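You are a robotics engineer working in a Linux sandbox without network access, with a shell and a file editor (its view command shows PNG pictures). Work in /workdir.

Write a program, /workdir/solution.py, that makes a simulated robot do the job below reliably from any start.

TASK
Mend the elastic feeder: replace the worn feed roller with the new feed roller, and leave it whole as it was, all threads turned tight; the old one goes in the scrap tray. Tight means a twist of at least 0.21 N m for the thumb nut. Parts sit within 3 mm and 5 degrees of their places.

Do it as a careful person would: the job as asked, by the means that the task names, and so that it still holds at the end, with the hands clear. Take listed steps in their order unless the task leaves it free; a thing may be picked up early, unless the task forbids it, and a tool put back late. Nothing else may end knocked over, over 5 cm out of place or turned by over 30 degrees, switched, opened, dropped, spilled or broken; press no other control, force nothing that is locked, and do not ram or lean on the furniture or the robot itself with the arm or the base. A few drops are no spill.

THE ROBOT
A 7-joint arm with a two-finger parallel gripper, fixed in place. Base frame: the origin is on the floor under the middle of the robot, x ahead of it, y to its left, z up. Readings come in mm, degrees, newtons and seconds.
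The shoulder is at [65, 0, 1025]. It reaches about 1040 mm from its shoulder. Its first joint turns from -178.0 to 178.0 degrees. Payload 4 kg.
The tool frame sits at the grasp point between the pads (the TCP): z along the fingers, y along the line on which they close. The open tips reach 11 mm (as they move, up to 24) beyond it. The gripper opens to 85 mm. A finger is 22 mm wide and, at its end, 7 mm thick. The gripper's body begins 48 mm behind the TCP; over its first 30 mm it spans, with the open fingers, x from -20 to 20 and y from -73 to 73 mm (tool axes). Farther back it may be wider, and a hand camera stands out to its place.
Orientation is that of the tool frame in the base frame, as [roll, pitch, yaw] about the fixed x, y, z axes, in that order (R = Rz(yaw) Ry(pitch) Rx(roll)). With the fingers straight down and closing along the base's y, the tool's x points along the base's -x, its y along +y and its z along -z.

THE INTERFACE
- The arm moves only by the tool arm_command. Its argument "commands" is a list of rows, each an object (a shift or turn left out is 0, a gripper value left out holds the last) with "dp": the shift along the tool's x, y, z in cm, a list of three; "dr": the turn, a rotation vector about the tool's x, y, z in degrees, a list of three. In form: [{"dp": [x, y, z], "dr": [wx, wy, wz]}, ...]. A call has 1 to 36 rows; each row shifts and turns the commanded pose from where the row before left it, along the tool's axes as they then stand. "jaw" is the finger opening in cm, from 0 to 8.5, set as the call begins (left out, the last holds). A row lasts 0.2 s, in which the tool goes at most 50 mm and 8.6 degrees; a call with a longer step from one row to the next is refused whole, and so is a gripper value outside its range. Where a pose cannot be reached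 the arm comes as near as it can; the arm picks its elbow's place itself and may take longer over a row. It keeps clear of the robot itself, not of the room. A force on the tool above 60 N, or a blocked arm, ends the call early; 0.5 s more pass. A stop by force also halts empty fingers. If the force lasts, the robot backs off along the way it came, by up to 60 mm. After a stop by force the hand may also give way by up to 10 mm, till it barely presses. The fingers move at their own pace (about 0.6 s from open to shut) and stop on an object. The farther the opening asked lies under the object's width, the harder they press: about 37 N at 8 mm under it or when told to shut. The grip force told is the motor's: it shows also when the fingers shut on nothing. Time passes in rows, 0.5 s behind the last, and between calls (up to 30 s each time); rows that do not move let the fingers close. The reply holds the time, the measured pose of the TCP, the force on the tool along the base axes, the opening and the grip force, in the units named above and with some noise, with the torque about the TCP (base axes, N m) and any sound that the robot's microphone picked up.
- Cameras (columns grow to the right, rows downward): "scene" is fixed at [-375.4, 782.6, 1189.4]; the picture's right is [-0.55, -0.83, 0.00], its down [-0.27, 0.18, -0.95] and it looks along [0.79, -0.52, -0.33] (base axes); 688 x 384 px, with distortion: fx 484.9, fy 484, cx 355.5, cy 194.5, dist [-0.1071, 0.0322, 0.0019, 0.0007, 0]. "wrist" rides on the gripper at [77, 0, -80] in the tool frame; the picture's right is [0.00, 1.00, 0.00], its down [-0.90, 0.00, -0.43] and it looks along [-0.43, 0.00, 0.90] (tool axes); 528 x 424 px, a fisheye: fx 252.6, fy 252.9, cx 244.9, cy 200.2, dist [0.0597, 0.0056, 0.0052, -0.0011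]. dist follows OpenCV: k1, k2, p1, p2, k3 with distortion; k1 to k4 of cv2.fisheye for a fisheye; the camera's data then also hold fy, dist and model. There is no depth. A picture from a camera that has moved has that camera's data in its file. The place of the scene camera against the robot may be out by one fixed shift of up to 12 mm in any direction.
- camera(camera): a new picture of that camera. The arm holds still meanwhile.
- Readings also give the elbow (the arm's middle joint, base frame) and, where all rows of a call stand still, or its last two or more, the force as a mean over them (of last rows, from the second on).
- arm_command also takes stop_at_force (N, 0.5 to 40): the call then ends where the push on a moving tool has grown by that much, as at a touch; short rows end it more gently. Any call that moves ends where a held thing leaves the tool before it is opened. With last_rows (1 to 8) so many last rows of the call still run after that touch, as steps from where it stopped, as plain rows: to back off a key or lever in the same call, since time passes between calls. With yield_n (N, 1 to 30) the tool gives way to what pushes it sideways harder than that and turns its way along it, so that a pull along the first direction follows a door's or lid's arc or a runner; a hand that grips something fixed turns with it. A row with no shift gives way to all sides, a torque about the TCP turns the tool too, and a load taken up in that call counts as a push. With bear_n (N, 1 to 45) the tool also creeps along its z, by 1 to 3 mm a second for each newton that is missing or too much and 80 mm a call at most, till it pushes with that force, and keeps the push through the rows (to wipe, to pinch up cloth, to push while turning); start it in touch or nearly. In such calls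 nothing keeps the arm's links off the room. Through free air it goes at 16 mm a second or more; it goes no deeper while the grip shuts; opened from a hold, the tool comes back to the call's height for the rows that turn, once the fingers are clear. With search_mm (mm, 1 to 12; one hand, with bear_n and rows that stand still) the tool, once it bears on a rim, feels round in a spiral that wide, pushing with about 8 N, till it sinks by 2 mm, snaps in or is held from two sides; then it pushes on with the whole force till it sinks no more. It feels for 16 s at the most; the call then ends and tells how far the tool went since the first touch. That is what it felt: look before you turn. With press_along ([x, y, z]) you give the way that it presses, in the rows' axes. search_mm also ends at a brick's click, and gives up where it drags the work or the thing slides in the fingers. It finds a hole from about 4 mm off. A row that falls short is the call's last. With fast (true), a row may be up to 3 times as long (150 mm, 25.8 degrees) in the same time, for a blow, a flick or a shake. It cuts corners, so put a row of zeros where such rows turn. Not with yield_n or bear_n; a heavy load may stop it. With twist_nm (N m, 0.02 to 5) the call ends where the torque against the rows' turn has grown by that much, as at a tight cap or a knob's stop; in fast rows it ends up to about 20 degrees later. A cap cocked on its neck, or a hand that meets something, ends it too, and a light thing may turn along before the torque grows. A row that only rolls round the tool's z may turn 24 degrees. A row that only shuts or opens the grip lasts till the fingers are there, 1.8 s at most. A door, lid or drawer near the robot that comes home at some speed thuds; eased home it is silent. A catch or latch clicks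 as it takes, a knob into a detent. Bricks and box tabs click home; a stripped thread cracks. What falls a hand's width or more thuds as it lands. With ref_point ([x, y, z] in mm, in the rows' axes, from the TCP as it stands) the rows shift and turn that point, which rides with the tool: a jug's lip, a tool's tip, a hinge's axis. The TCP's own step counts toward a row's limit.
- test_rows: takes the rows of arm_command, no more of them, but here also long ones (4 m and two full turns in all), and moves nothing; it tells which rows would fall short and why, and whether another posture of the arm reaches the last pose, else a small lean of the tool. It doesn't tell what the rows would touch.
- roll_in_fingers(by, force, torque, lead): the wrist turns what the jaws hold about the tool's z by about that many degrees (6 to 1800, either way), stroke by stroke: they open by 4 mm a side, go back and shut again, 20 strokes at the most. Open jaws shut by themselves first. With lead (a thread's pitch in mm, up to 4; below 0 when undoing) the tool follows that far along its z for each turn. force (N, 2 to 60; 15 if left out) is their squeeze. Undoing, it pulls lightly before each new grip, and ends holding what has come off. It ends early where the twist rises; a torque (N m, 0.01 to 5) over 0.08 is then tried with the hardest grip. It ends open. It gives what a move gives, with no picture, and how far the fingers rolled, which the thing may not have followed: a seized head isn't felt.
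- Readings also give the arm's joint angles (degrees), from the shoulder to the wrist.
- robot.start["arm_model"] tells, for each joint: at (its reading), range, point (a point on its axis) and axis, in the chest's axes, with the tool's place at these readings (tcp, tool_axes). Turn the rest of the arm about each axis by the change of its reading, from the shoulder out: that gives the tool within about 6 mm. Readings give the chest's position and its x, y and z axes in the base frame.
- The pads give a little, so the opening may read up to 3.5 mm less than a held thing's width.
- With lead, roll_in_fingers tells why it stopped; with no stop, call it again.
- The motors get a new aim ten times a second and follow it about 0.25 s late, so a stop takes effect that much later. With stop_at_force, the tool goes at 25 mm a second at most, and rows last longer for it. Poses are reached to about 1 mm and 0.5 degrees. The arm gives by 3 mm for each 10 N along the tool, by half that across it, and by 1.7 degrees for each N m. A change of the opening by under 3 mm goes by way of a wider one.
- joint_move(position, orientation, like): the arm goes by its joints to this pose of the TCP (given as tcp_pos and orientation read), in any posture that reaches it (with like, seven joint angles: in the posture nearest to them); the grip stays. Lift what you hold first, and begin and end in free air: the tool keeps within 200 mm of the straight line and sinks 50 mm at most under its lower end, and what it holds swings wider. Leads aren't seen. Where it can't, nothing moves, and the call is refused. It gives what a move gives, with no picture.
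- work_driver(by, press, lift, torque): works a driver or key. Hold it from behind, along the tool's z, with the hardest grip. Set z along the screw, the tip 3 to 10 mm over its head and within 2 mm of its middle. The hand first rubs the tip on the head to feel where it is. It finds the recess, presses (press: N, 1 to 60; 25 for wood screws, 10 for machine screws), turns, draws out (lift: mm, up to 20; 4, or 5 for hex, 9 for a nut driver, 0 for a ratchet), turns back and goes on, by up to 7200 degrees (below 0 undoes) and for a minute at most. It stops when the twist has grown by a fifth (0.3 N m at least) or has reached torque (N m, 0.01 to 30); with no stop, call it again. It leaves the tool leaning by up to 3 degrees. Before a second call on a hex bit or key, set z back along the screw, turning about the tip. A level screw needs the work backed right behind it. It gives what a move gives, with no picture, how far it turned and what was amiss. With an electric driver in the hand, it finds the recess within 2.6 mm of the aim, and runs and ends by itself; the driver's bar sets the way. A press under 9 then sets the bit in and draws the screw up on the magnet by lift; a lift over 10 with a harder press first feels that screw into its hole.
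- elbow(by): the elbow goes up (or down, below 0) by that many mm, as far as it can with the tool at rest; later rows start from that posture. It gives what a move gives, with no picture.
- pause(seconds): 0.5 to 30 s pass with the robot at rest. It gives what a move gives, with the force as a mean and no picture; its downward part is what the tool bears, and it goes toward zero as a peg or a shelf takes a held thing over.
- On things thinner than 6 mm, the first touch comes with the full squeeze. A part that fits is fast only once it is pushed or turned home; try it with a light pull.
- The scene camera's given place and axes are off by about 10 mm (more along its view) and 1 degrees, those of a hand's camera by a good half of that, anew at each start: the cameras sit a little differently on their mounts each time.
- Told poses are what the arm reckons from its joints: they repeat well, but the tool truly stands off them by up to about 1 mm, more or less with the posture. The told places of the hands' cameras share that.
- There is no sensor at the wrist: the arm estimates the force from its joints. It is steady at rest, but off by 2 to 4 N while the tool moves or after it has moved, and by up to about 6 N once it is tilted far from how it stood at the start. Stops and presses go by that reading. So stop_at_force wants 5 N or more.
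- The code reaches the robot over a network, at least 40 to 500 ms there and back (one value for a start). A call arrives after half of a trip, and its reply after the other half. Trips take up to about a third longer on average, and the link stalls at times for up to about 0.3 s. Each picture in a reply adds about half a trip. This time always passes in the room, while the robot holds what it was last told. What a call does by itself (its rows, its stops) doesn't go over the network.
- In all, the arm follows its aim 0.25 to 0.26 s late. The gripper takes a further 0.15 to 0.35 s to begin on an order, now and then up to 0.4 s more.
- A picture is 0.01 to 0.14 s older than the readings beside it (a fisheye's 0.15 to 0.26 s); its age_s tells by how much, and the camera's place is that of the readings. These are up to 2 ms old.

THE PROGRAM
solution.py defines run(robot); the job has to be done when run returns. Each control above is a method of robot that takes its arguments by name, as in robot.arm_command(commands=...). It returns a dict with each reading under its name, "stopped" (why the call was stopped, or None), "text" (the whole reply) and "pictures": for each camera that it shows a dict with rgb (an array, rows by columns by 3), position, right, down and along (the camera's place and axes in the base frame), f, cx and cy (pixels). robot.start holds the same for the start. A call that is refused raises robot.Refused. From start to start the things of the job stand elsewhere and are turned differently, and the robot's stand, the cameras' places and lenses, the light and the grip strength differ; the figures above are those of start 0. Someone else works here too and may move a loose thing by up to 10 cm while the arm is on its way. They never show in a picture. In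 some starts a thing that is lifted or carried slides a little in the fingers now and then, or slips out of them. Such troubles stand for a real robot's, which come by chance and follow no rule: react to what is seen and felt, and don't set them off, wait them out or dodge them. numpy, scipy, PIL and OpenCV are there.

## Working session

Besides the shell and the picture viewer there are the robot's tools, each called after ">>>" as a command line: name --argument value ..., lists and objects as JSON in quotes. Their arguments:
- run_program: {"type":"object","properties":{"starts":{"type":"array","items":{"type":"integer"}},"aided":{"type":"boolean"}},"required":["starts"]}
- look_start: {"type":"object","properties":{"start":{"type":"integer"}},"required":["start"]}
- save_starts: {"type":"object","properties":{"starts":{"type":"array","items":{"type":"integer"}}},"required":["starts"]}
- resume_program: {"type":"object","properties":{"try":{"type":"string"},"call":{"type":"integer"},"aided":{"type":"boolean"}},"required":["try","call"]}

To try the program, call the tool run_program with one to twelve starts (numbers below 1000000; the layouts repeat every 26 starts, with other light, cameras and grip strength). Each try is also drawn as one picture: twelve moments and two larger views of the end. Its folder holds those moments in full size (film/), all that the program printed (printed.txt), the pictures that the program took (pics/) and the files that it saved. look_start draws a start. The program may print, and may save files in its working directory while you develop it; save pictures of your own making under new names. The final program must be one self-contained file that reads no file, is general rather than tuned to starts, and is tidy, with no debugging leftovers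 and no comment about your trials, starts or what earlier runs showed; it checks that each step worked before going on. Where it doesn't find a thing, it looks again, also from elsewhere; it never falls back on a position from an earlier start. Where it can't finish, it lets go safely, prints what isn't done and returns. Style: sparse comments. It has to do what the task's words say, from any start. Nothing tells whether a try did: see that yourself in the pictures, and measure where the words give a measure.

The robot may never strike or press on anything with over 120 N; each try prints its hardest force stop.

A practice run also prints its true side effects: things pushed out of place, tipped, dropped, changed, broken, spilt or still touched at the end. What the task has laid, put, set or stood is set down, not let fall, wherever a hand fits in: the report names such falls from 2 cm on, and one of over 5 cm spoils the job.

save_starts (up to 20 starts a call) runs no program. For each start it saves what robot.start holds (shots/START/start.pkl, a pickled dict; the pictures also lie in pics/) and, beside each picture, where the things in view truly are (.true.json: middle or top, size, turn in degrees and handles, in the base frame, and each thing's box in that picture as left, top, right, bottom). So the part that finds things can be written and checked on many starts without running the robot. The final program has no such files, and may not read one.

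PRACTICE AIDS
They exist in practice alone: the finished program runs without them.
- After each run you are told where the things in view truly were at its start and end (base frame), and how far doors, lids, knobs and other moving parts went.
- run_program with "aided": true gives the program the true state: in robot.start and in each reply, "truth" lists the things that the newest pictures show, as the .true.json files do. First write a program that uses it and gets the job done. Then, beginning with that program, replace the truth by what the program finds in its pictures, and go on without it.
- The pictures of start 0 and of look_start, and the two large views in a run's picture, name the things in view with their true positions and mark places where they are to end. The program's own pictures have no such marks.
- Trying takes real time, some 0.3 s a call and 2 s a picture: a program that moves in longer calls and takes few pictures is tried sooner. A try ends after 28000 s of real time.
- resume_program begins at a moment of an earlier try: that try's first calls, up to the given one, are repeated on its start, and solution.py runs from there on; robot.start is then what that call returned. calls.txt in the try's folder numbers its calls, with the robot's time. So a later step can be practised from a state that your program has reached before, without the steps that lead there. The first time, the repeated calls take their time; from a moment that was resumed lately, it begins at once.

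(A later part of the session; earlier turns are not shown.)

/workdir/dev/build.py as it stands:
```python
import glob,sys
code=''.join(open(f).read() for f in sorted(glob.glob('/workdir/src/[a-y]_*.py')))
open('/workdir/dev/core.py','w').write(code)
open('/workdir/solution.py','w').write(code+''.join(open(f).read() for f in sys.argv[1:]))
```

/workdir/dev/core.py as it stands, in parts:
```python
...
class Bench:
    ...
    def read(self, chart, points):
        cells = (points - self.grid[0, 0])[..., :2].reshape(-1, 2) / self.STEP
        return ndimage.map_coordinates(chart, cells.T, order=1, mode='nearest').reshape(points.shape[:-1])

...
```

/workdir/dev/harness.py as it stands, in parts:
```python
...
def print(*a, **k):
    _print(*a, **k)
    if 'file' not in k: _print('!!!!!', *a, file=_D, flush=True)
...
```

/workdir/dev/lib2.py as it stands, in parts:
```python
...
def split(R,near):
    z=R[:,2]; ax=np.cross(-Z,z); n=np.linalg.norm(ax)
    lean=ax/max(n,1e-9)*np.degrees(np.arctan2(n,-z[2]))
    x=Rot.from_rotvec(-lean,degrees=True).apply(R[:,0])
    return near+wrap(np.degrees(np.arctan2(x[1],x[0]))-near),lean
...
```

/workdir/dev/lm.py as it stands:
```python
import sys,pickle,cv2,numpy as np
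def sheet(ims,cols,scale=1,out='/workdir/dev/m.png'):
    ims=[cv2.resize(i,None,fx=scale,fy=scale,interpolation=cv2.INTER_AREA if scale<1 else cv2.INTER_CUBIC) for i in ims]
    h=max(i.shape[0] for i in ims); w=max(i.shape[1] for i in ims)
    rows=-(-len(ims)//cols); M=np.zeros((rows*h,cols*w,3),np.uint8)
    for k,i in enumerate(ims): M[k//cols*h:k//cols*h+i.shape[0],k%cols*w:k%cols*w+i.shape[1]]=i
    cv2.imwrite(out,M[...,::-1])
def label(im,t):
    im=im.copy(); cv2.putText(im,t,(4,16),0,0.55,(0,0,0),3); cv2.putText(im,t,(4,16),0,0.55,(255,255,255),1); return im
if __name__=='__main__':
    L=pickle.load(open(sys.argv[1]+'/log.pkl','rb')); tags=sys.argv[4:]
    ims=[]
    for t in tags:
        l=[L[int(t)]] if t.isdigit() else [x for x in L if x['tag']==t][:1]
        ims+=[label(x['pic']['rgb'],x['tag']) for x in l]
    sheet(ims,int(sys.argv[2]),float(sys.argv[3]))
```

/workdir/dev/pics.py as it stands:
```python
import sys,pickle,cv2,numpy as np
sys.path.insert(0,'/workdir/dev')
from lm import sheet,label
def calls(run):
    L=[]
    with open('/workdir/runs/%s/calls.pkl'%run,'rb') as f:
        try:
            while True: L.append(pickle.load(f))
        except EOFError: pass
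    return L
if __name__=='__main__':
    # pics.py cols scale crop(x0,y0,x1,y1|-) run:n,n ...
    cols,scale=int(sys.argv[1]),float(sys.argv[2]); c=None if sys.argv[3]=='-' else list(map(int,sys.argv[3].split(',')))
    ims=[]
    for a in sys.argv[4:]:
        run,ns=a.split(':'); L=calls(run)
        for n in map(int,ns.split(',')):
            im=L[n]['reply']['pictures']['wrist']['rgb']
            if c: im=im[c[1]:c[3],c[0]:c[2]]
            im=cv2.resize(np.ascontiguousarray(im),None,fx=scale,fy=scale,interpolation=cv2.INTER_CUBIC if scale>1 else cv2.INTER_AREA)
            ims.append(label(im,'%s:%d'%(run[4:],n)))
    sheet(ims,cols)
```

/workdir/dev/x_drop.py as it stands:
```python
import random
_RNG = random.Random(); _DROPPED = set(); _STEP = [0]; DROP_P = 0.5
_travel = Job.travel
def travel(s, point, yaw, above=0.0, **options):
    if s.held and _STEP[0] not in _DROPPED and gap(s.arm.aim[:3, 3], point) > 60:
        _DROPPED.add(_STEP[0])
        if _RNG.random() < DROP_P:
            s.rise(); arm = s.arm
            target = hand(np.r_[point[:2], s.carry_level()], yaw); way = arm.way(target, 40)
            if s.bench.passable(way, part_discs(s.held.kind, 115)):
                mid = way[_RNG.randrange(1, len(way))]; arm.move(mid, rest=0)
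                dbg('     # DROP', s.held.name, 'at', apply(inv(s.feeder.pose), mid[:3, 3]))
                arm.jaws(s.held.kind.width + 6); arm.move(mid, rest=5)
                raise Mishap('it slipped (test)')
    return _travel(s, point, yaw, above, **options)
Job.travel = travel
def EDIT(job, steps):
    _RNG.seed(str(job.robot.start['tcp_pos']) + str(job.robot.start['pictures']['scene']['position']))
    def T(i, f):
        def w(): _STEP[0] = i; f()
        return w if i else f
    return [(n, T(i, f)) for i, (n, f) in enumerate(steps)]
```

View /workdir/dev/m.png

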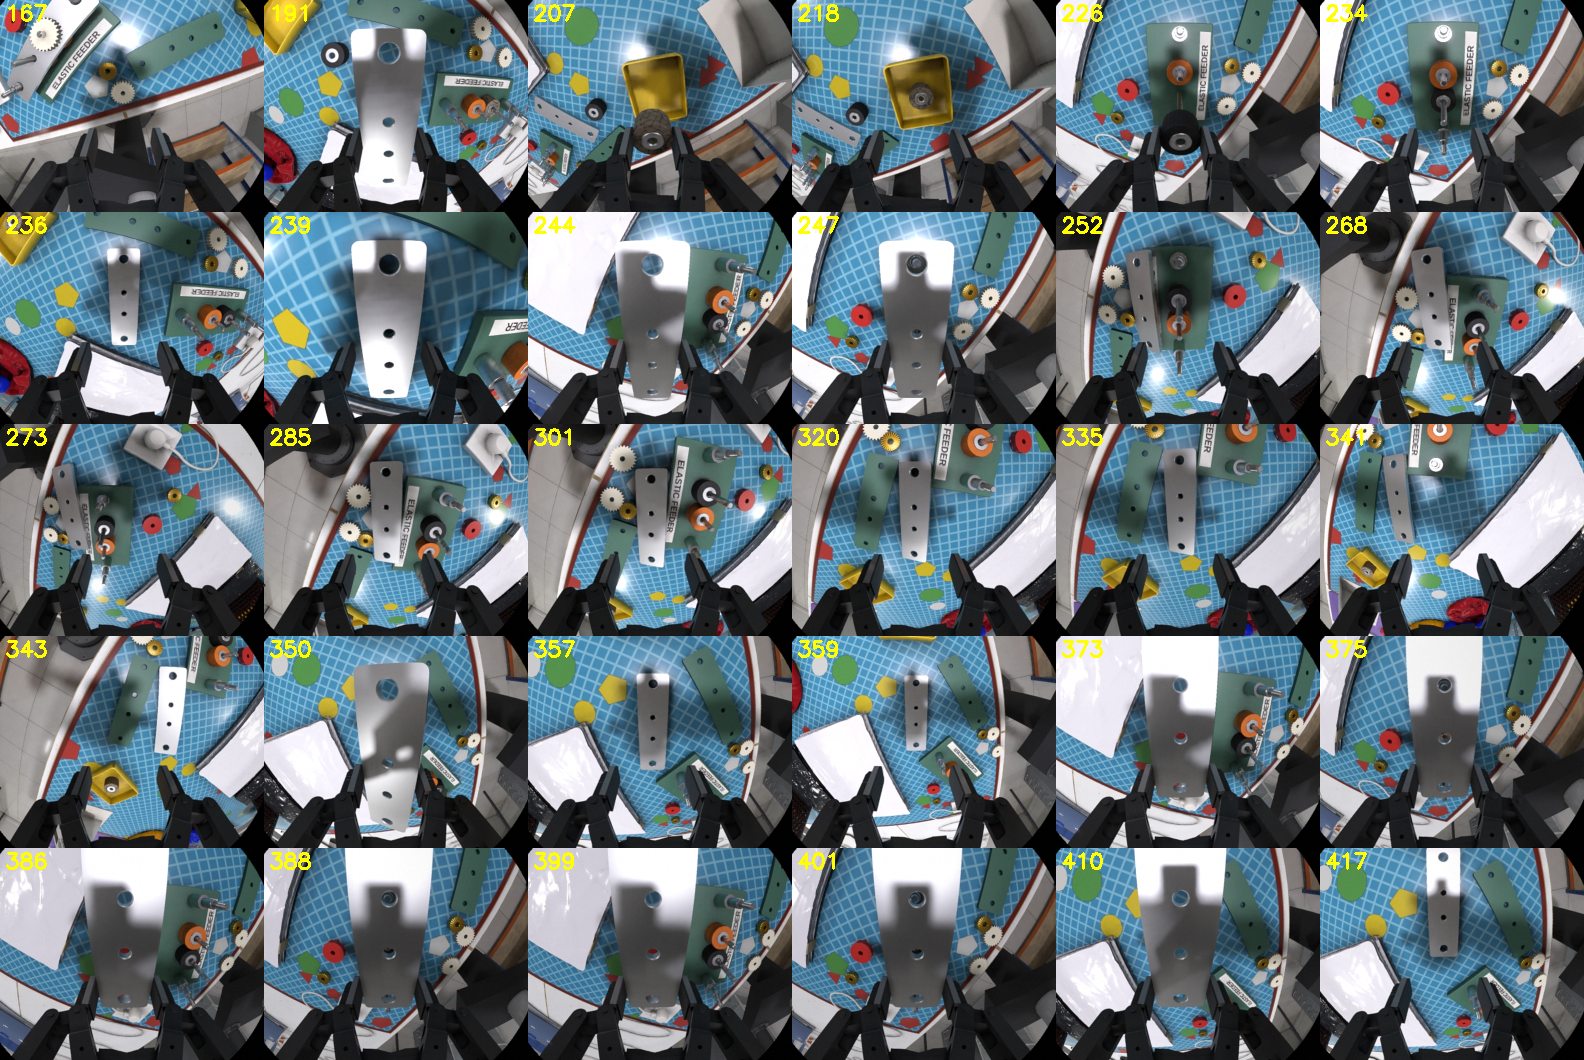

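```bash
cd /workdir; python dev/build.py dev/harness.py dev/x_drop.py; sed -i 's/DROP_P = 0.5/DROP_P = 0.35/' solution.py dev/x_drop.py
```

```text
(no output)
```

>>> run_program --starts '[320,5161,5162,5163,5164,5165,5166,5167]' --aided true

```text
start 320: the program ran to its end; ended at 1230 s after 479 calls; force stops 0; side effects: none; picture: runs/070_start320/film.png
truly, at the start (base frame, mm): elastic feeder base middle [491.0, -149.0, 754.0], turned -157.0 degrees; feed roller middle [313.0, -113.0, 719.0], turned -152.0 degrees; pinch roller middle [473.0, -157.0, 735.0], turned -157.0 degrees; bearing plate middle [491.0, -149.0, 758.0], turned -157.0 degrees; top plate middle [491.0, -149.0, 781.0], turned -157.0 degrees; hand wheel middle [510.0, -141.0, 794.0], turned -157.0 degrees; thumb nut middle [563.0, -118.0, 792.0], turned -157.0 degrees; thumb nut middle [420.0, -180.0, 792.0], turned -157.0 degrees; worn feed roller middle [510.0, -141.0, 735.0], turned -157.0 degrees; scrap top [318.0, -332.0, 708.0], turned -135.0 degrees
truly, at the end (base frame, mm): elastic feeder base middle [491.0, -149.0, 754.0], turned -157.0 degrees; feed roller middle [313.0, -113.0, 719.0], turned -152.0 degrees; pinch roller middle [472.0, -157.0, 735.0], turned -157.0 degrees; bearing plate middle [572.0, -203.0, 716.0], turned -157.0 degrees; gear middle [688.0, 16.0, 710.0], turned -142.0 degrees; gear middle [614.0, 27.0, 715.0], turned -154.0 degrees; top plate middle [541.0, 36.0, 708.0], turned -157.0 degrees; hand wheel middle [664.0, -48.0, 713.0], turned -157.0 degrees; thumb nut middle [628.0, -6.0, 711.0], turned -114.0 degrees; thumb nut middle [445.0, -55.0, 711.0], turned -36.0 degrees; worn feed roller middle [510.0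, -141.0, 735.0], turned -157.0 degrees; scrap top [318.0, -332.0, 708.0], turned -135.0 degrees; scrap tray middle [318.0, -332.0, 720.0], turned -135.0 degrees; poly mailer middle [834.0, -226.0, 734.0], its own corners [[776.0, -459.0, 733.0], [1072.0, -191.0, 735.0], [893.0, 8.0, 733.0], [597.0, -261.0, 733.0]], 100% lying open; banded mailer bundle middle [834.0, -226.0, 718.0], turned 41.0 degrees
gear: it slipped (test); trying again
bearing plate: it slipped (test); trying again
bearing plate: something is in the way of the hand; trying again
Stopped: the bearing plate cannot be brought to its place. Not done: take off the bearing plate; put the worn roller in the tray; fit the new feed roller; fit the bearing plate; fit the gear; fit the gear; fit the top plate; fit the thumb nut; fit the thumb nut; fit the hand wheel; put the feeder back in its place

start 5161: the program ran to its end; ended at 1178 s after 416 calls; force stops 0; side effects: none; picture: runs/070_start5161/film.png
truly, at the start (base frame, mm): elastic feeder base middle [384.0, 357.0, 754.0], turned -19.0 degrees; feed roller middle [611.0, 189.0, 719.0], turned 165.0 degrees; pinch roller middle [404.0, 351.0, 735.0], turned -19.0 degrees; bearing plate middle [384.0, 357.0, 758.0], turned -19.0 degrees; top plate middle [384.0, 357.0, 781.0], turned -19.0 degrees; hand wheel middle [365.0, 364.0, 794.0], turned -19.0 degrees; thumb nut middle [310.0, 382.0, 792.0], turned -19.0 degrees; thumb nut middle [458.0, 332.0, 792.0], turned -19.0 degrees; iron plug middle [233.0, 502.0, 725.0], turned 135.0 degrees
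truly, at the end (base frame, mm): elastic feeder base middle [384.0, 357.0, 754.0], turned -19.0 degrees; pinch roller middle [404.0, 351.0, 735.0], turned -19.0 degrees; bearing plate middle [385.0, 357.0, 758.0], turned -19.0 degrees; top plate middle [385.0, 357.0, 781.0], turned -19.0 degrees; hand wheel middle [365.0, 364.0, 794.0], turned -19.0 degrees; thumb nut middle [310.0, 382.0, 792.0], turned -117.0 degrees; thumb nut middle [458.0, 332.0, 792.0], turned -62.0 degrees; worn feed roller middle [678.0, 73.0, 723.0], turned 56.0 degrees; iron plug middle [233.0, 502.0, 725.0], turned 135.0 degrees; poly mailer middle [649.0, 550.0, 734.0], its own corners [[883.0, 492.0, 733.0], [614.0, 787.0, 735.0], [415.0, 608.0, 733.0], [685.0, 313.0, 733.0]], 100% lying open; banded mailer bundle middle [651.0, 552.0, 718.0], turned 131.0 degrees
new feed roller: it slipped from the fingers; trying again
thumb nut: it slipped from the fingers; trying again
thumb nut: it slipped (test); trying again
The feeder is mended.

start 5162: the program ran to its end; ended at 879 s after 375 calls; force stops 0; side effects: none; picture: runs/070_start5162/film.png
truly, at the start (base frame, mm): elastic feeder base middle [678.0, -82.0, 754.0], turned -80.0 degrees; feed roller middle [428.0, -271.0, 719.0], turned -102.0 degrees; pinch roller middle [681.0, -102.0, 735.0], turned -80.0 degrees; bearing plate middle [678.0, -82.0, 758.0], turned -80.0 degrees; top plate middle [678.0, -82.0, 781.0], turned -80.0 degrees; hand wheel middle [674.0, -62.0, 794.0], turned -80.0 degrees; thumb nut middle [665.0, -5.0, 792.0], turned -80.0 degrees; thumb nut middle [691.0, -159.0, 792.0], turned -80.0 degrees; worn feed roller middle [674.0, -62.0, 735.0], turned -80.0 degrees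; scrap top [315.0, -328.0, 708.0], turned 153.0 degrees; scrap tray middle [315.0, -328.0, 720.0], turned 153.0 degrees
truly, at the end (base frame, mm): elastic feeder base middle [678.0, -82.0, 754.0], turned -80.0 degrees; feed roller middle [567.0, -115.0, 726.0], turned -150.0 degrees; pinch roller middle [682.0, -102.0, 735.0], turned -80.0 degrees; bearing plate middle [513.0, -322.0, 708.0], turned -155.0 degrees; gear middle [593.0, -153.0, 710.0], turned -155.0 degrees; gear middle [468.0, -133.0, 710.0], turned -92.0 degrees; top plate middle [532.0, -153.0, 708.0], turned -80.0 degrees; hand wheel middle [453.0, -203.0, 713.0], turned -95.0 degrees; thumb nut middle [608.0, -227.0, 711.0], turned -172.0 degrees; thumb nut middle [584.0, -87.0, 711.0], turned -163.0 degrees; worn feed roller middle [313.0, -327.0, 723.0], turned -50.0 degrees; scrap top [315.0, -328.0, 708.0], turned 153.0 degrees; scrap tray middle [315.0, -328.0, 720.0], turned 153.0 degrees; poly mailer middle [868.0, -331.0, 734.0], its own corners [[810.0, -565.0, 733.0], [1106.0, -296.0, 735.0], [926.0, -97.0, 733.0], [631.0, -366.0, 733.0]], 100% lying open; banded mailer bundle middle [870.0, -332.0, 718.0], turned 41.0 degrees; iron plug middle [820.0, 85.0, 725.0], turned 45.0 degrees
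thumb nut: it slipped (test); trying again
gear: it slipped (test); trying again
new feed roller: it slipped (test); trying again
new feed roller: the fingers did not close on it; trying again
Stopped: the new feed roller is not to be found. Not done: fit the new feed roller; fit the bearing plate; fit the gear; fit the gear; fit the top plate; fit the thumb nut; fit the thumb nut; fit the hand wheel; put the feeder back in its place

start 5163: the program ran to its end; ended at 1210 s after 506 calls; force stops 0; side effects: none; picture: runs/070_start5163/film.png
truly, at the start (base frame, mm): elastic feeder base middle [490.0, 331.0, 754.0], turned -92.0 degrees; feed roller middle [437.0, 148.0, 719.0], turned -106.0 degrees; pinch roller middle [489.0, 310.0, 735.0], turned -92.0 degrees; bearing plate middle [490.0, 331.0, 758.0], turned -92.0 degrees; top plate middle [490.0, 331.0, 781.0], turned -92.0 degrees; hand wheel middle [490.0, 351.0, 794.0], turned -92.0 degrees; thumb nut middle [493.0, 409.0, 792.0], turned -92.0 degrees; thumb nut middle [486.0, 253.0, 792.0], turned -92.0 degrees; worn feed roller middle [490.0, 351.0, 735.0], turned -92.0 degrees; scrap top [510.0, 40.0, 708.0], turned -90.0 degrees
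truly, at the end (base frame, mm): elastic feeder base middle [490.0, 331.0, 754.0], turned -92.0 degrees; feed roller middle [491.0, 351.0, 735.0], turned 13.0 degrees; pinch roller middle [489.0, 310.0, 735.0], turned -92.0 degrees; bearing plate middle [490.0, 330.0, 758.0], turned -92.0 degrees; top plate middle [490.0, 331.0, 781.0], turned -92.0 degrees; hand wheel middle [490.0, 351.0, 794.0], turned 63.0 degrees; thumb nut middle [493.0, 409.0, 792.0], turned -30.0 degrees; thumb nut middle [487.0, 253.0, 792.0], turned -33.0 degrees; worn feed roller middle [507.0, 40.0, 723.0], turned 177.0 degrees; scrap top [510.0, 40.0, 708.0], turned -90.0 degrees; scrap tray middle [510.0, 40.0, 720.0], turned -90.0 degrees; poly mailer middle [798.0, 480.0, 734.0], its own corners [[922.0, 274.0, 733.0], [940.0, 673.0, 735.0], [673.0, 687.0, 733.0], [655.0, 287.0, 733.0]], 100% lying open; banded mailer bundle middle [800.0, 480.0, 718.0], turned 86.0 degrees
hand wheel: it slipped (test); trying again
gear: it slipped (test); trying again
bearing plate: it has been moved; trying again
gear: it slipped (test); trying again
hand wheel: it is upside down; trying again
The feeder is mended.

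start 5164: the program ran to its end; ended at 1403 s after 592 calls; force stops 0; side effects: none; picture: runs/070_start5164/film.png
truly, at the start (base frame, mm): elastic feeder base middle [658.0, -227.0, 754.0], turned -165.0 degrees; feed roller middle [554.0, -390.0, 719.0], turned -110.0 degrees; pinch roller middle [638.0, -232.0, 735.0], turned -165.0 degrees; bearing plate middle [658.0, -227.0, 758.0], turned -165.0 degrees; gear middle [678.0, -222.0, 768.0], turned -165.0 degrees; gear middle [638.0, -232.0, 768.0], turned -157.0 degrees; top plate middle [658.0, -227.0, 781.0], turned -165.0 degrees; hand wheel middle [678.0, -222.0, 794.0], turned -165.0 degrees; thumb nut middle [733.0, -206.0, 792.0], turned -165.0 degrees; thumb nut middle [583.0, -248.0, 792.0], turned -165.0 degrees; worn feed roller middle [678.0, -222.0, 735.0], turned -165.0 degrees; scrap top [398.0, -247.0, 708.0], turned -52.0 degrees
truly, at the end (base frame, mm): elastic feeder base middle [658.0, -227.0, 754.0], turned -164.0 degrees; feed roller middle [678.0, -222.0, 735.0], turned -94.0 degrees; pinch roller middle [638.0, -233.0, 735.0], turned -165.0 degrees; bearing plate middle [658.0, -227.0, 758.0], turned -164.0 degrees; gear middle [678.0, -221.0, 768.0], turned -165.0 degrees; gear middle [638.0, -232.0, 768.0], turned 159.0 degrees; top plate middle [678.0, -128.0, 708.0], turned -165.0 degrees; hand wheel middle [719.0, 9.0, 713.0], turned -105.0 degrees; thumb nut middle [754.0, -57.0, 711.0], turned -61.0 degrees; thumb nut middle [783.0, -96.0, 711.0], turned 0.0 degrees; worn feed roller middle [394.0, -244.0, 723.0], turned 150.0 degrees; scrap top [398.0, -247.0, 708.0], turned -52.0 degrees; scrap tray middle [398.0, -247.0, 720.0],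 turned -52.0 degrees
thumb nut: it slipped (test); trying again
top plate: it slipped (test); trying again
new feed roller: the fingers did not close on it; trying again
gear: it slipped (test); trying again
gear: it slipped (test); trying again
top plate: something is in the way of the hand; trying again
Stopped: the top plate cannot be brought to its place. Not done: fit the top plate; fit the thumb nut; fit the thumb nut; fit the hand wheel; put the feeder back in its place

start 5165: the program ran to its end; ended at 1418 s after 591 calls; force stops 0; side effects: none; picture: runs/070_start5165/film.png
truly, at the start (base frame, mm): elastic feeder base middle [434.0, 247.0, 754.0], turned -102.0 degrees; feed roller middle [278.0, 255.0, 719.0], turned 154.0 degrees; pinch roller middle [430.0, 227.0, 735.0], turned -102.0 degrees; bearing plate middle [434.0, 247.0, 758.0], turned -102.0 degrees; top plate middle [434.0, 247.0, 781.0], turned -102.0 degrees; hand wheel middle [438.0, 267.0, 794.0], turned -102.0 degrees; thumb nut middle [450.0, 323.0, 792.0], turned -102.0 degrees; thumb nut middle [419.0, 171.0, 792.0], turned -102.0 degrees; worn feed roller middle [438.0, 267.0, 735.0], turned -102.0 degrees; scrap top [349.0, 31.0, 708.0], turned -141.0 degrees
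truly, at the end (base frame, mm): elastic feeder base middle [434.0, 247.0, 754.0], turned -102.0 degrees; feed roller middle [438.0, 267.0, 735.0], turned 171.0 degrees; pinch roller middle [430.0, 227.0, 735.0], turned -102.0 degrees; bearing plate middle [434.0, 247.0, 758.0], turned -102.0 degrees; top plate middle [434.0, 247.0, 781.0], turned -102.0 degrees; hand wheel middle [438.0, 267.0, 794.0], turned -147.0 degrees; thumb nut middle [450.0, 323.0, 792.0], turned -44.0 degrees; thumb nut middle [418.0, 171.0, 792.0], turned -66.0 degrees; worn feed roller middle [345.0, 27.0, 723.0], turned -140.0 degrees; scrap top [346.0, 27.0, 708.0], turned -140.0 degrees; scrap tray middle [346.0, 27.0, 720.0], turned -140.0 degrees; poly mailer middle [698.0, 430.0, 734.0], its own corners [[822.0, 223.0, 733.0], [841.0, 623.0, 735.0], [574.0, 637.0, 733.0], [555.0, 237.0, 733.0]], 100% lying open; banded mailer bundle middle [700.0, 430.0, 718.0], turned 86.0 degrees
hand wheel: it slipped (test); trying again
bearing plate: it slipped (test); trying again
worn feed roller: it slipped (test); trying again
new feed roller: the fingers did not close on it; trying again
thumb nut: it slipped (test); trying again
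hand wheel: it slipped (test); trying again
hand wheel: it is upside down; trying again
The feeder is mended.

start 5166: the program ran to its end; ended at 2054 s after 764 calls; force stops 0; side effects: none; picture: runs/070_start5166/film.png
truly, at the start (base frame, mm): elastic feeder base middle [358.0, -588.0, 754.0], turned -157.0 degrees; feed roller middle [49.0, -482.0, 719.0], turned 43.0 degrees; pinch roller middle [339.0, -596.0, 735.0], turned -157.0 degrees; bearing plate middle [358.0, -588.0, 758.0], turned -157.0 degrees; gear middle [376.0, -580.0, 768.0], turned -157.0 degrees; gear middle [339.0, -596.0, 768.0], turned -149.0 degrees; top plate middle [358.0, -588.0, 781.0], turned -157.0 degrees; hand wheel middle [376.0, -580.0, 794.0], turned -157.0 degrees; thumb nut middle [429.0, -557.0, 792.0], turned -157.0 degrees; thumb nut middle [286.0, -618.0, 792.0], turned -157.0 degrees; worn feed roller middle [376.0, -580.0, 735.0], turned -157.0 degrees; scrap top [91.0, -602.0, 708.0], turned -10.0 degrees
truly, at the end (base frame, mm): elastic feeder base middle [358.0, -588.0, 754.0], turned -157.0 degrees; feed roller middle [376.0, -579.0, 735.0], turned -167.0 degrees; pinch roller middle [339.0, -596.0, 735.0], turned -157.0 degrees; bearing plate middle [358.0, -588.0, 758.0], turned -157.0 degrees; top plate middle [358.0, -587.0, 781.0], turned -157.0 degrees; hand wheel middle [377.0, -579.0, 794.0], turned -142.0 degrees; thumb nut middle [429.0, -557.0, 792.0], turned -81.0 degrees; thumb nut middle [286.0, -618.0, 792.0], turned -48.0 degrees; worn feed roller middle [90.0, -602.0, 723.0], turned 98.0 degrees; scrap top [91.0, -602.0, 708.0], turned -10.0 degrees; iron plug middle [640.0, -570.0, 725.0], turned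 0.0 degrees; scrap tray middle [91.0, -602.0, 720.0], turned -10.0 degrees; poly mailer middle [380.0, -898.0, 734.0], its own corners [[173.0, -1022.0, 733.0], [573.0, -1041.0, 735.0], [587.0, -774.0, 733.0], [187.0, -755.0, 733.0]], 100% lying open; banded mailer bundle middle [380.0, -900.0, 718.0], turned -4.0 degrees
thumb nut: it slipped (test); trying again
top plate: it slipped (test); trying again
bearing plate: it slipped (test); trying again
gear: it slipped (test); trying again
gear: it slipped (test); trying again
gear: the fingers did not close on it; trying again
gear: something is in the way of the hand; trying again
gear: something is in the way of the hand; trying again
gear: something is in the way of the hand; trying again
gear: something is in the way of the hand; trying again
gear: something is in the way of the hand; trying again
gear: something is in the way of the hand; trying again
thumb nut: it slipped (test); trying again
thumb nut: it is upside down; trying again
thumb nut: it slipped (test); trying again
hand wheel: it slipped (test); trying again
The feeder is mended.

start 5167: the program ran to its end; ended at 1368 s after 563 calls; force stops 0; side effects: none; picture: runs/070_start5167/film.png
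truly, at the start (base frame, mm): elastic feeder base middle [442.0, -484.0, 754.0], turned -73.0 degrees; feed roller middle [310.0, -515.0, 719.0], turned 98.0 degrees; pinch roller middle [449.0, -503.0, 735.0], turned -73.0 degrees; bearing plate middle [442.0, -484.0, 758.0], turned -73.0 degrees; top plate middle [442.0, -484.0, 781.0], turned -73.0 degrees; hand wheel middle [436.0, -464.0, 794.0], turned -73.0 degrees; thumb nut middle [419.0, -409.0, 792.0], turned -73.0 degrees; thumb nut middle [466.0, -558.0, 792.0], turned -73.0 degrees; worn feed roller middle [436.0, -464.0, 735.0], turned -73.0 degrees; scrap top [269.0, -713.0, 708.0], turned -8.0 degrees; scrap tray middle [269.0, -713.0, 720.0], turned -8.0 degrees; iron plug middle [370.0, -60.0, 725.0], turned 90.0 degrees
truly, at the end (base frame, mm): elastic feeder base middle [442.0, -484.0, 754.0], turned -73.0 degrees; feed roller middle [436.0, -464.0, 735.0], turned 83.0 degrees; pinch roller middle [448.0, -504.0, 735.0], turned -73.0 degrees; bearing plate middle [442.0, -484.0, 758.0], turned -73.0 degrees; top plate middle [442.0, -485.0, 781.0], turned -73.0 degrees; hand wheel middle [436.0, -465.0, 794.0], turned -68.0 degrees; thumb nut middle [419.0, -409.0, 792.0], turned -171.0 degrees; thumb nut middle [465.0, -558.0, 792.0], turned 34.0 degrees; worn feed roller middle [269.0, -712.0, 723.0], turned -73.0 degrees; scrap top [269.0, -713.0, 708.0], turned -8.0 degrees; poly mailer middle [698.0, -320.0, 734.0], its own corners [[823.0, -526.0, 733.0], [841.0, -127.0, 735.0], [574.0, -113.0, 733.0], [555.0, -513.0, 733.0]], 100% lying open; banded mailer bundle middle [700.0, -320.0, 718.0], turned 86.0 degrees; scrap tray middle [269.0, -713.0, 720.0], turned -8.0 degrees
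thumb nut: it slipped (test); trying again
thumb nut: it slipped (test); trying again
thumb nut: it slipped (test); trying again
thumb nut: something is in the way of the hand; trying again
thumb nut: it is upside down; trying again
hand wheel: it slipped (test); trying again
The feeder is mended.
```

```bash
cd /workdir; cat dev/story.sh; f=runs/070_start320/dbg.txt; sed -n '1,/take off the hand wheel/p' $f | grep '#' | cut -c1-170; awk '/take off the bearing/{p=1} p' $f | grep -E '#|!!!|shove|drag|grip|set_down|reach_down' | grep -v '# track' | cut -c1-190 | head -70
```

```text
#!/usr/bin/env python3
# story.sh RUN [from] [to]: the notable lines of a run, short
import sys,re,glob
L=open(glob.glob('/workdir/runs/%s*/dbg.txt'%sys.argv[1])[0]).read().split('\n'); a=int(sys.argv[2]) if len(sys.argv)>2 else 0; b=int(sys.argv[3]) if len(sys.argv)>3 else 99999
out='';n='';prev=''
for l in L:
    m=re.match(r' *(\d+) ',l)
    if m and not l.startswith('     #'): n=m.group(1)
    if n and not a<=int(n)<=b: continue
    s=None
    if 'DROP' in l: s='\n'+l.strip(' #')
    elif '# END' in l: s=re.sub(r"[a-z ]+ v/z","",l[2:])
    elif l.startswith('!!!!!') and 'test' not in l: s='!!%s %s'%(n,l[6:].replace('; trying again','')[:90])
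    elif '# ranked' in l: s='q'+'/'.join(re.findall(r'q0(\.\d+)',l))
    elif '# find_near' in l:
        m=re.search(r'find_near (\w+) (.*) rise (\S+) tilt (\d+) ?(?:true (\[.*?\]) err (\S+|\[.*?\]) yaw \S+ tilt (\d+))?',l)
        s='%s@%s r%s t%s/%s%s'%('found' if m.group(1)=='True' else 'NOTFOUND',n,m.group(3)[:4].replace('None','-'),m.group(4),m.group(7),'' if not m.group(6) or m.group(6)=='-' or max(abs(float(x)) for x in m.group(6)[1:-1].split())<2.5 else ' err'+m.group(6))
    elif '# gain_hold' in l: s=l.strip(' #')[10:]
    elif re.search(r'shove n=\d\d',l): s='shove'+(' STOP' if 'stopped' in l else '')
    elif 'topple n=' in l: s='topple'
    elif 'quarter_turn/grip' in l: s='quarter'
    elif 'pick/grip' in l: s='grip%.0f'%float(re.search(r' w ([\d.]+)',l).group(1))
    elif 'feel_down' in l: s='feel'
    elif 'survey/look' in l and int(n)>30: s='survey'
    elif 'Error' in l or 'Traceback' in l: s=l
    if s and s!=prev: out+=s+'; '; prev=s
print(out)
     # mat_azimuth -5 
     # sight_feeder q0.67 [ 495.4 -149.6  684.9] (9s)
     # fit_mount q0.65 mount [ 81.   -3.6 -81.6] feeder [ 491.5 -149.4  692.6] -156.8 true [491.0, -149.0, 754.0] err [  0.5  -0.4 -10.9] yaw -157.0/-156.8 tilt 0 
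     # fit_mount q0.66 mount [ 81.1  -3.6 -93.1] feeder [ 491.5 -149.4  704.2] -156.7 true [491.0, -149.0, 754.0] err [ 0.5 -0.4  0.7] yaw -157.0/-156.7 tilt 0 
     # ranked 0.25 ['[ 317. -330.  704.] 0 q1.36', '[ 330. -317.  704.] 0 q1.09']
     # ranked 0.25 ['[ 526. -117.  704.] 0 q0.12']
     # ranked 0.25 ['[ 526. -117.  704.] 0 q0.20']
     # ranked 0.25 ['[ 313. -114.  704.] 0 q1.56', '[ 437. -128.  704.] 0 q0.25']
     # recognise new feed roller q0.79 [ 314.3 -113.2  704.2] true [313.0, -113.0, 719.0] err [ 1.3 -0.2  0.2] yaw -152.0/-0.0 tilt 0 
     # recognise bearing plate q0.68 [ 491.3 -149.1  754.6] true [491.0, -149.0, 758.0] err [ 0.3 -0.1  0.6] yaw -157.0/-156.9 tilt 0 
184 556 pick/reach_down n=15 sf=10 [490.6, -149.2, 775.5] [-180.0, 0.0, 23.2] F [-0.7, -0.5, -0.4] w 65.9 j7 6   
185 558 pick/grip/jaws n=1 jaw=4.3 [490.9, -149.7, 775.4] [-180.0, -0.1, 23.2] F [-0.3, -0.6, -0.7] w 52.1 j7 6   
     # spot [ 466.5 -344.4  704.2] 38 cost 202 
     # DROP bearing plate at [ 19.9  34.  139.9]
!!!!! bearing plate: it slipped (test); trying again
     # ranked 0.45 ['[ 502. -212.  716.] 28 q0.80', '[ 505. -218.  712.] 24 q0.32']
     # find_near True bearing plate rise None tilt 28 true [503.0, -214.0, 720.0] err - yaw -157.0/23.1 tilt 29 (18s)
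203 606 gain_hold/shove/reach_down n=24 sf=10 [391.9, -267.8, 731.7] [-179.9, 0.3, -67.0] F [-0.8, 0.4, 0.9] w 0.0 j7 -46   
204 610 gain_hold/shove n=17 sf=15 [468.9, -235.0, 731.5] [-179.9, 0.2, -67.0] F [-2.2, 0.0, -0.2] w 0.0 j7 -52   
205 612 gain_hold/shove n=1 [453.5, -241.6, 731.5] [-179.8, 0.2, -67.0] F [0.6, 1.3, -0.3] w 0.0 j7 -51   
206 613 gain_hold/shove/rise n=3 [453.8, -241.4, 848.5] [-180.0, 0.0, -66.9] F [0.1, 0.5, -2.4] w 0.0 j7 -48   
     # gain_hold MADE ROOM (14s)
     # passable NO 
     # ranked 0.45 ['[ 572. -201.  713.] 18 q0.83', '[ 609. -186.  708.] 11 q0.29']
     # find_near True bearing plate rise None tilt 18 true [572.0, -203.0, 716.0] err - yaw -157.0/22.7 tilt 19 (19s)
     # passable NO 
     # passable NO 
222 656 gain_hold/drag/reach_down n=25 sf=10 [646.9, -172.6, 750.5] [179.7, -0.1, 22.9] F [-0.4, 1.4, 1.6] w 66.9 j7 19 stopped in row 23: the force on the tool changed by as much as was ask
!!!!! bearing plate: something is in the way of the hand; trying again
     # passable NO 
     # ranked 0.45 ['[ 572. -201.  713.] 18 q0.84', '[ 610. -185.  714.] 18 q0.32']
     # find_near True bearing plate rise None tilt 18 true [572.0, -203.0, 716.0] err - yaw -157.0/22.8 tilt 19 (17s)
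238 693 gain_hold/shove/reach_down n=24 sf=10 [458.1, -250.5, 730.3] [-179.9, 0.0, -66.9] F [-0.4, -0.8, 0.8] w 0.0 j7 -46   
239 695 gain_hold/shove n=4 sf=15 [473.1, -244.9, 730.6] [-179.9, 0.0, -66.9] F [-2.0, -0.6, -0.4] w 0.0 j7 -48   
240 696 gain_hold/shove n=1 [469.6, -245.9, 730.7] [-179.9, 0.0, -66.9] F [0.7, 0.8, 0.0] w 0.0 j7 -48   
241 698 gain_hold/shove/rise n=3 [470.3, -245.4, 847.2] [-179.8, 0.0, -66.9] F [-0.5, 0.7, -0.7] w 0.0 j7 -45   
     # gain_hold MADE ROOM (10s)
     # passable NO 
     # ranked 0.45 ['[ 571. -201.  713.] 17 q0.80', '[ 609. -186.  713.] 17 q0.40']
     # find_near True bearing plate rise None tilt 17 true [572.0, -203.0, 716.0] err - yaw -157.0/22.7 tilt 19 (20s)
     # passable NO 
258 740 gain_hold/shove/reach_down n=24 sf=10 [458.9, -249.5, 731.3] [-180.0, 0.1, -67.3] F [0.5, 0.3, 0.9] w 0.0 j7 -39   
259 741 gain_hold/shove n=3 sf=15 [471.8, -244.5, 730.9] [-180.0, 0.1, -67.4] F [-1.6, -0.8, 1.0] w 0.0 j7 -40   
260 742 gain_hold/shove n=1 [469.8, -245.7, 731.4] [-179.9, 0.0, -67.3] F [-0.4, 0.0, 0.5] w 0.0 j7 -40   
261 744 gain_hold/shove/rise n=3 [469.3, -245.9, 847.7] [-179.9, 0.0, -67.3] F [-0.2, 0.6, -0.2] w 0.0 j7 -39   
     # gain_hold MADE ROOM (10s)
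     # passable NO 
     # ranked 0.45 ['[ 571. -201.  713.] 18 q0.82', '[ 621. -181.  713.] 18 q0.40']
     # find_near True bearing plate rise None tilt 18 true [572.0, -203.0, 716.0] err - yaw -157.0/22.6 tilt 19 (17s)
278 782 gain_hold/shove/reach_down n=24 sf=10 [459.1, -249.2, 731.3] [-179.5, 0.2, -67.5] F [0.5, -0.1, 1.4] w 0.0 j7 -34   
279 784 gain_hold/shove n=3 sf=15 [472.3, -243.4, 731.8] [-179.5, 0.1, -67.5] F [-1.0, -0.3, 0.4] w 0.0 j7 -35   
280 785 gain_hold/shove n=1 [469.9, -244.5, 731.9] [-179.5, 0.2, -67.5] F [0.5, 0.6, 0.2] w 0.0 j7 -35   
281 787 gain_hold/shove/rise n=3 [469.5, -245.0, 848.0] [-179.7, 0.1, -67.5] F [0.0, 0.9, -0.5] w 0.0 j7 -36   
     # gain_hold MADE ROOM (10s)
     # passable NO 
     # ranked 0.45 ['[ 571. -202.  713.] 18 q0.81', '[ 609. -186.  713.] 17 q0.41']
     # find_near True bearing plate rise None tilt 18 true [572.0, -203.0, 716.0] err - yaw -157.0/22.7 tilt 19 (17s)
300 829 gain_hold/shove/reach_down n=24 sf=10 [458.4, -249.9, 730.9] [180.0, 0.1, -66.9] F [0.4, 0.3, 1.5] w 0.0 j7 -30   
301 831 gain_hold/shove n=3 sf=15 [472.0, -244.8, 730.6] [180.0, 0.0, -66.9] F [-1.6, 0.2, 1.3] w 0.0 j7 -31   
302 832 gain_hold/shove n=1 [469.4, -245.9, 730.6] [-179.9, 0.0, -66.8] F [-0.2, 1.3, 0.8] w 0.0 j7 -31   
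303 834 gain_hold/shove/rise n=3 [469.1, -245.4, 846.8] [-179.9, 0.0, -66.8] F [0.3, 1.3, 0.2] w 0.0 j7 -33   
     # gain_hold MADE ROOM (10s)
     # passable NO 
     # ranked 0.45 ['[ 571. -201.  713.] 18 q0.81', '[ 609. -186.  713.] 18 q0.40']
     # find_near True bearing plate rise None tilt 18 true [572.0, -203.0, 716.0] err - yaw -157.0/22.6 tilt 19 (37s)
317 872 gain_hold/shove/reach_down n=24 sf=10 [458.5, -249.8, 731.7] [179.8, 0.2, -67.3] F [-1.0, 1.4, 1.9] w 0.0 j7 -27   
318 874 gain_hold/shove n=3 sf=15 [471.3, -243.7, 731.2] [179.8, 0.2, -67.3] F [-0.9, -1.5, 0.2] w 0.0 j7 -28   
319 875 gain_hold/shove n=1 [469.1, -245.2, 731.5] [179.8, 0.1, -67.3] F [-1.0, -0.1, -0.6] w 0.0 j7 -28   
320 876 gain_hold/shove/rise n=3 [469.0, -245.2, 848.3] [179.9, 0.1, -67.3] F [0.4, -0.3, 0.3] w 0.0 j7 -31   
     # gain_hold MADE ROOM (26s)
     # passable NO 
     # ranked 0.45 ['[ 572. -201.  713.] 18 q0.82', '[ 609. -186.  713.] 17 q0.41']
     # find_near True bearing plate rise None tilt 18 true [572.0, -203.0, 716.0] err - yaw -157.0/22.7 tilt 19 (28s)
338 918 gain_hold/shove/reach_down n=24 sf=10 [458.6, -249.4, 731.2] [179.7, 0.1, -67.4] F [0.1, 0.3, 1.9] w 0.0 j7 -24   
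339 920 gain_hold/shove n=3 sf=15 [471.1, -244.2, 731.0] [179.6, 0.1, -67.4] F [-0.9, 0.2, -0.4] w 0.0 j7 -25   
340 921 gain_hold/shove n=1 [469.3, -245.1, 731.3] [179.7, 0.1, -67.3] F [0.0, 1.0, -0.1] w 0.0 j7 -25   
341 922 gain_hold/shove/rise n=3 [468.8, -245.4, 847.7] [179.7, 0.0, -67.4] F [0.4, -0.6, -0.4] w 0.0 j7 -28   
     # gain_hold MADE ROOM (14s)
     # passable NO 
```

```bash
cd /workdir; f=runs/070_start5164/dbg.txt; awk '/fit the top plate/{p=1} p' $f | grep -E '#|!!!|shove|drag|grip|set_down|reach_down' | grep -v '# track' | cut -c1-190 | head -40; echo; f=runs/070_start5162/dbg.txt; awk '/fit the new feed/{p=1} p' $f | grep -E '#|!!!|shove|drag|grip|set_down|reach_down|pic' | grep -v '# track' | cut -c1-190 | head -70
```

```text
     # recognise top plate q0.74 [ 631.3 -143.   704.3] true [631.0, -143.0, 708.0] err [ 0.3 -0.   0.3] yaw -168.0/12.3 tilt 0 
349 872 gain_hold/shove/reach_down n=24 sf=10 [511.0, -170.6, 731.1] [180.0, 0.0, 105.7] F [0.4, 0.1, 1.8] w 0.0 j7 69   
350 875 gain_hold/shove n=15 sf=15 [579.2, -152.1, 731.5] [180.0, 0.0, 105.7] F [-1.1, 0.6, 0.3] w 0.0 j7 73   
351 876 gain_hold/shove n=1 [565.5, -155.7, 731.1] [179.9, 0.0, 105.8] F [1.4, 1.1, -0.5] w 0.0 j7 72   
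352 879 gain_hold/shove/rise n=3 [565.5, -155.9, 846.3] [180.0, 0.0, 105.7] F [0.4, -0.2, 0.0] w 0.0 j7 76   
     # gain_hold MADE ROOM (13s)
     # ranked 0.45 ['[ 677. -128.  704.] 0 q0.72', '[ 622. -143.  705.] 1 q0.41']
     # find_near True top plate rise None tilt 0 true [678.0, -128.0, 708.0] err [-0.6  0.1  0.3] yaw -164.0/15.5 tilt 0 (18s)
364 908 gain_hold/shove/reach_down n=24 sf=10 [797.9, -93.8, 742.7] [177.2, 1.2, 105.5] F [1.0, 0.2, 0.0] w 0.0 j7 104 stopped in row 24: the force on the tool changed by as much as was aske
!!!!! top plate: something is in the way of the hand; trying again
     # ranked 0.45 ['[ 678. -128.  704.] 1 q0.74', '[ 622. -144.  704.] 1 q0.41']
     # find_near True top plate rise None tilt 0 true [678.0, -128.0, 708.0] err [-0.3 -0.1  0.3] yaw -164.0/15.5 tilt 0 (20s)
381 944 gain_hold/shove/reach_down n=24 sf=10 [559.4, -161.6, 732.1] [-179.6, 0.2, 105.8] F [-1.1, -1.4, -0.7] w 0.0 j7 72   
382 946 gain_hold/shove n=5 sf=15 [580.3, -155.6, 731.9] [-179.6, 0.2, 105.8] F [-1.0, 0.2, -1.6] w 0.0 j7 73   
383 947 gain_hold/shove n=1 [576.0, -156.6, 731.6] [-179.7, 0.2, 105.8] F [1.3, -0.5, -0.9] w 0.0 j7 73   
384 949 gain_hold/shove/rise n=3 [576.6, -156.7, 846.9] [-179.7, 0.2, 105.7] F [1.1, 1.5, -0.4] w 0.0 j7 76   
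     # gain_hold MADE ROOM (12s)
     # ranked 0.45 ['[ 678. -128.  704.] 0 q0.74', '[ 622. -143.  705.] 1 q0.40']
     # find_near True top plate rise None tilt 0 true [678.0, -128.0, 708.0] err [-0.4  0.2  0.3] yaw -164.0/15.5 tilt 0 (17s)
396 979 gain_hold/shove/reach_down n=24 sf=10 [558.8, -160.9, 732.5] [-179.8, 0.1, 105.5] F [0.5, 0.4, -0.1] w 0.0 j7 71   
397 981 gain_hold/shove n=5 sf=15 [579.3, -155.1, 732.8] [-179.7, 0.1, 105.5] F [0.0, -0.2, -1.6] w 0.0 j7 73   
398 982 gain_hold/shove n=1 [575.2, -156.7, 733.0] [-179.8, 0.2, 105.5] F [1.3, 0.4, -0.3] w 0.0 j7 72   
399 984 gain_hold/shove/rise n=3 [575.6, -155.9, 848.1] [-179.8, 0.1, 105.5] F [0.0, -1.1, -0.5] w 0.0 j7 75   
     # gain_hold MADE ROOM (11s)
     # ranked 0.45 ['[ 678. -128.  704.] 2 q0.74', '[ 622. -143.  705.] 3 q0.40']
     # find_near True top plate rise None tilt 0 true [678.0, -128.0, 708.0] err [-0.4 -0.   0.3] yaw -164.0/15.5 tilt 0 (18s)
412 1015 gain_hold/shove/reach_down n=24 sf=10 [558.8, -161.8, 731.2] [-179.9, -0.1, 105.8] F [-0.3, -1.0, -0.3] w 0.0 j7 72   
413 1016 gain_hold/shove n=5 sf=15 [579.6, -156.0, 731.8] [-179.8, -0.1, 105.8] F [0.2, 0.2, -1.0] w 0.0 j7 73   
414 1018 gain_hold/shove n=1 [575.4, -157.2, 731.5] [-179.9, -0.1, 105.8] F [0.7, 0.4, -0.7] w 0.0 j7 72   
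415 1020 gain_hold/shove/rise n=3 [575.5, -156.7, 847.0] [-179.9, -0.1, 105.8] F [0.6, -1.5, -0.6] w 0.0 j7 75   
     # gain_hold MADE ROOM (10s)
     # ranked 0.45 ['[ 678. -128.  704.] 1 q0.74', '[ 622. -143.  705.] 2 q0.41']
     # find_near True top plate rise None tilt 0 true [678.0, -128.0, 708.0] err [-0.4  0.1  0.3] yaw -164.0/15.5 tilt 0 (18s)
429 1052 gain_hold/shove/reach_down n=24 sf=10 [558.8, -160.6, 731.8] [-179.9, -0.3, 105.6] F [0.3, 0.2, -0.3] w 0.0 j7 71   
430 1054 gain_hold/shove n=5 sf=15 [579.5, -154.3, 731.8] [-179.8, -0.3, 105.6] F [-0.8, -0.9, -0.6] w 0.0 j7 72   
431 1055 gain_hold/shove n=1 [575.2, -155.9, 731.6] [-179.9, -0.3, 105.6] F [0.2, -0.2, -0.2] w 0.0 j7 72   
432 1057 gain_hold/shove/rise n=3 [575.6, -156.0, 848.8] [180.0, -0.2, 105.6] F [0.9, 0.0, -3.0] w 0.0 j7 75   
     # gain_hold MADE ROOM (11s)
     # ranked 0.45 ['[ 678. -128.  704.] 1 q0.75', '[ 638. -139.  704.] 1 q0.37']
     # find_near True top plate rise None tilt 0 true [678.0, -128.0, 708.0] err [-0.4  0.1  0.3] yaw -164.0/15.5 tilt 0 (18s)

     # passable NO 
249 pic vantages/look/look
     # recognise new feed roller q0.79 [ 428.6 -270.6  703.9] true [428.0, -271.0, 719.0] err [ 0.6  0.4 -0.1] yaw -102.0/0.0 tilt 0 
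251 633 pick/reach_down n=21 sf=10 [429.7, -270.5, 743.6] [-179.9, -0.1, 24.9] F [-2.3, 0.7, 1.0] w 54.2 j7 23   
252 635 pick/grip/jaws n=1 jaw=3.1 [429.7, -271.2, 743.7] [180.0, -0.1, 25.0] F [0.1, 0.7, -0.2] w 39.2 j7 23   
253 637 pick/rise n=8 [429.4, -271.1, 862.1] [180.0, -0.1, 24.9] F [0.6, -0.5, 0.1] w 39.2 j7 31   
     # DROP new feed roller at [  41.9 -107.   157.8]
!!!!! new feed roller: it slipped (test); trying again
262 pic vantages/look/look
264 pic vantages/look/look
267 pic vantages/look/look
269 pic vantages/look/look
     # ranked 0.45 ['[ 567. -121.  706.] 12 q0.41', '[ 564. -125.  711.] 6 q0.36']
     # ranked 0.46 ['[ 577. -139.  710.] 27 q0.43', '[ 550. -143.  722.] 72 q0.31']
     # find_near False new feed roller rise None tilt 0 true [568.0, -129.0, 729.0] err - yaw -161.0/-39.6 tilt 53 (17s)
273 pic locate/survey/look
276 pic locate/survey/look
279 pic locate/survey/look
     # ranked 0.25 ['[ 563. -125.  704.] 0 q0.67', '[ 559. -120.  704.] 0 q0.35']
282 pic vantages/look/look
284 pic vantages/look/look
289 pic vantages/look/look
291 pic vantages/look/look
     # ranked 0.45 ['[ 568. -125.  708.] 15 q0.46', '[ 556. -131.  720.] 19 q0.33']
     # find_near True new feed roller rise None tilt 15 true [568.0, -129.0, 729.0] err - yaw -161.0/161.8 tilt 53 (15s)
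294 716 pick/reach_down n=21 sf=10 [564.5, -123.9, 743.2] [179.9, -0.1, -80.0] F [0.4, 0.6, 0.8] w 54.2 j7 -63   
295 717 pick/grip/jaws n=1 jaw=3.1 [565.0, -123.6, 743.6] [180.0, -0.1, -80.0] F [0.8, 3.2, 1.1] w 47.2 j7 -63   
!!!!! new feed roller: the fingers did not close on it; trying again
299 pic vantages/look/look
302 pic vantages/look/look
305 pic vantages/look/look
307 pic vantages/look/look
     # ranked 0.45 ['[ 569. -116.  702.] 9 q0.27', '[ 578. -122.  719.] 7 q0.21']
     # ranked 0.46 ['[ 529. -156.  732.] 88 q0.11']
     # find_near False new feed roller rise None tilt 15 true [567.0, -115.0, 726.0] err - yaw -150.0/161.8 tilt 79 (15s)
311 pic locate/survey/look
314 pic locate/survey/look
317 pic locate/survey/look
     # ranked 0.25 ['[ 562. -103.  704.] 0 q0.29', '[ 570. -116.  704.] 0 q0.27']
320 pic vantages/look/look
322 pic vantages/look/look
325 pic vantages/look/look
327 pic vantages/look/look
     # ranked 0.45 ['[ 573. -118.  704.] 13 q0.28', '[ 568. -118.  707.] 7 q0.27']
     # ranked 0.46 ['[ 713. -263.  713.] 46 q0.16']
     # find_near False new feed roller rise None tilt 0 true [567.0, -115.0, 726.0] err - yaw -150.0/-0.0 tilt 79 (33s)
     # ranked 0.35 ['[ 199. -456.  728.] 68 q0.29', '[ 227. -541.  720.] 87 q0.23']
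331 pic locate/survey/look
334 pic locate/survey/look
337 pic locate/survey/look
340 pic locate/survey/look
     # ranked 0.25 ['[ 563. -106.  704.] 0 q0.41', '[ 568. -115.  704.] 0 q0.35']
343 pic vantages/look/look
345 pic vantages/look/look
348 pic vantages/look/look
350 pic vantages/look/look
     # ranked 0.45 ['[ 568. -119.  707.] 8 q0.29', '[ 567. -108.  703.] 10 q0.27']
     # ranked 0.46 []
     # find_near False new feed roller rise None tilt 0 true [567.0, -115.0, 726.0] err - yaw -150.0/-0.0 tilt 79 (19s)
     # ranked 0.35 ['[ 200. -477.  712.] 37 q0.26', '[ 211. -504.  716.] 60 q0.25']
354 pic locate/survey/look
357 pic locate/survey/look
361 pic locate/survey/look
364 pic locate/survey/look
     # ranked 0.25 ['[ 561. -100.  704.] 0 q0.73', '[ 565. -108.  704.] 0 q0.60']
367 pic vantages/look/look
369 pic vantages/look/look
372 pic vantages/look/look
374 pic vantages/look/look
     # ranked 0.45 ['[ 561. -120.  710.] 19 q0.30', '[ 566. -115.  710.] 7 q0.27']
```

```bash
cd /workdir; python dev/pics.py 4 0.75 - 070_start320:211,215,229,233 070_start5164:346,355,360,376 070_start5162:262,267,299,305; grep -n " pic " runs/070_start320/dbg.txt | sed -n '52,72p' | awk '{print $1}' | tr '\n' ' '
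```

```text
339:245 343:248 351:254 365:263 369:266 373:269 381:275 394:284 397:286 402:290 410:296 423:305 426:307 430:310 436:314 449:323 452:325 456:328 463:333 478:344 481:346 Traceback (most recent call last):
  File "/workdir/dev/pics.py", line 18, in <module>
    im=L[n]['reply']['pictures']['wrist']['rgb']
       ~~~~~~~~~~~~~~~~~~~~~~~~~^^^^^^^^^
KeyError: 'wrist'
```

```bash
cd /workdir; cat > dev/near.py <<'E'
import sys,re,subprocess,glob
# near.py cols scale run:n,n  (nearest camera calls at or after n)
args=[]
for a in sys.argv[3:]:
    run,ns=a.split(':'); P=[int(m) for m in re.findall(r'^ *(\d+) pic',open('/workdir/runs/%s/dbg.txt'%run).read(),re.M)]
    args.append(run+':'+','.join(str(min(p for p in P if p>=int(n))) for n in ns.split(',')))
print(args); subprocess.run(['python','/workdir/dev/pics.py',sys.argv[1],sys.argv[2],'-']+args)
E
python dev/near.py 4 0.75 070_start320:207,211,214,217 070_start5164:345,353,356,360 070_start5162:262,267,299,305
```

```text
['070_start320:211,211,216,218', '070_start5164:345,354,356,361', '070_start5162:262,267,299,305']
```

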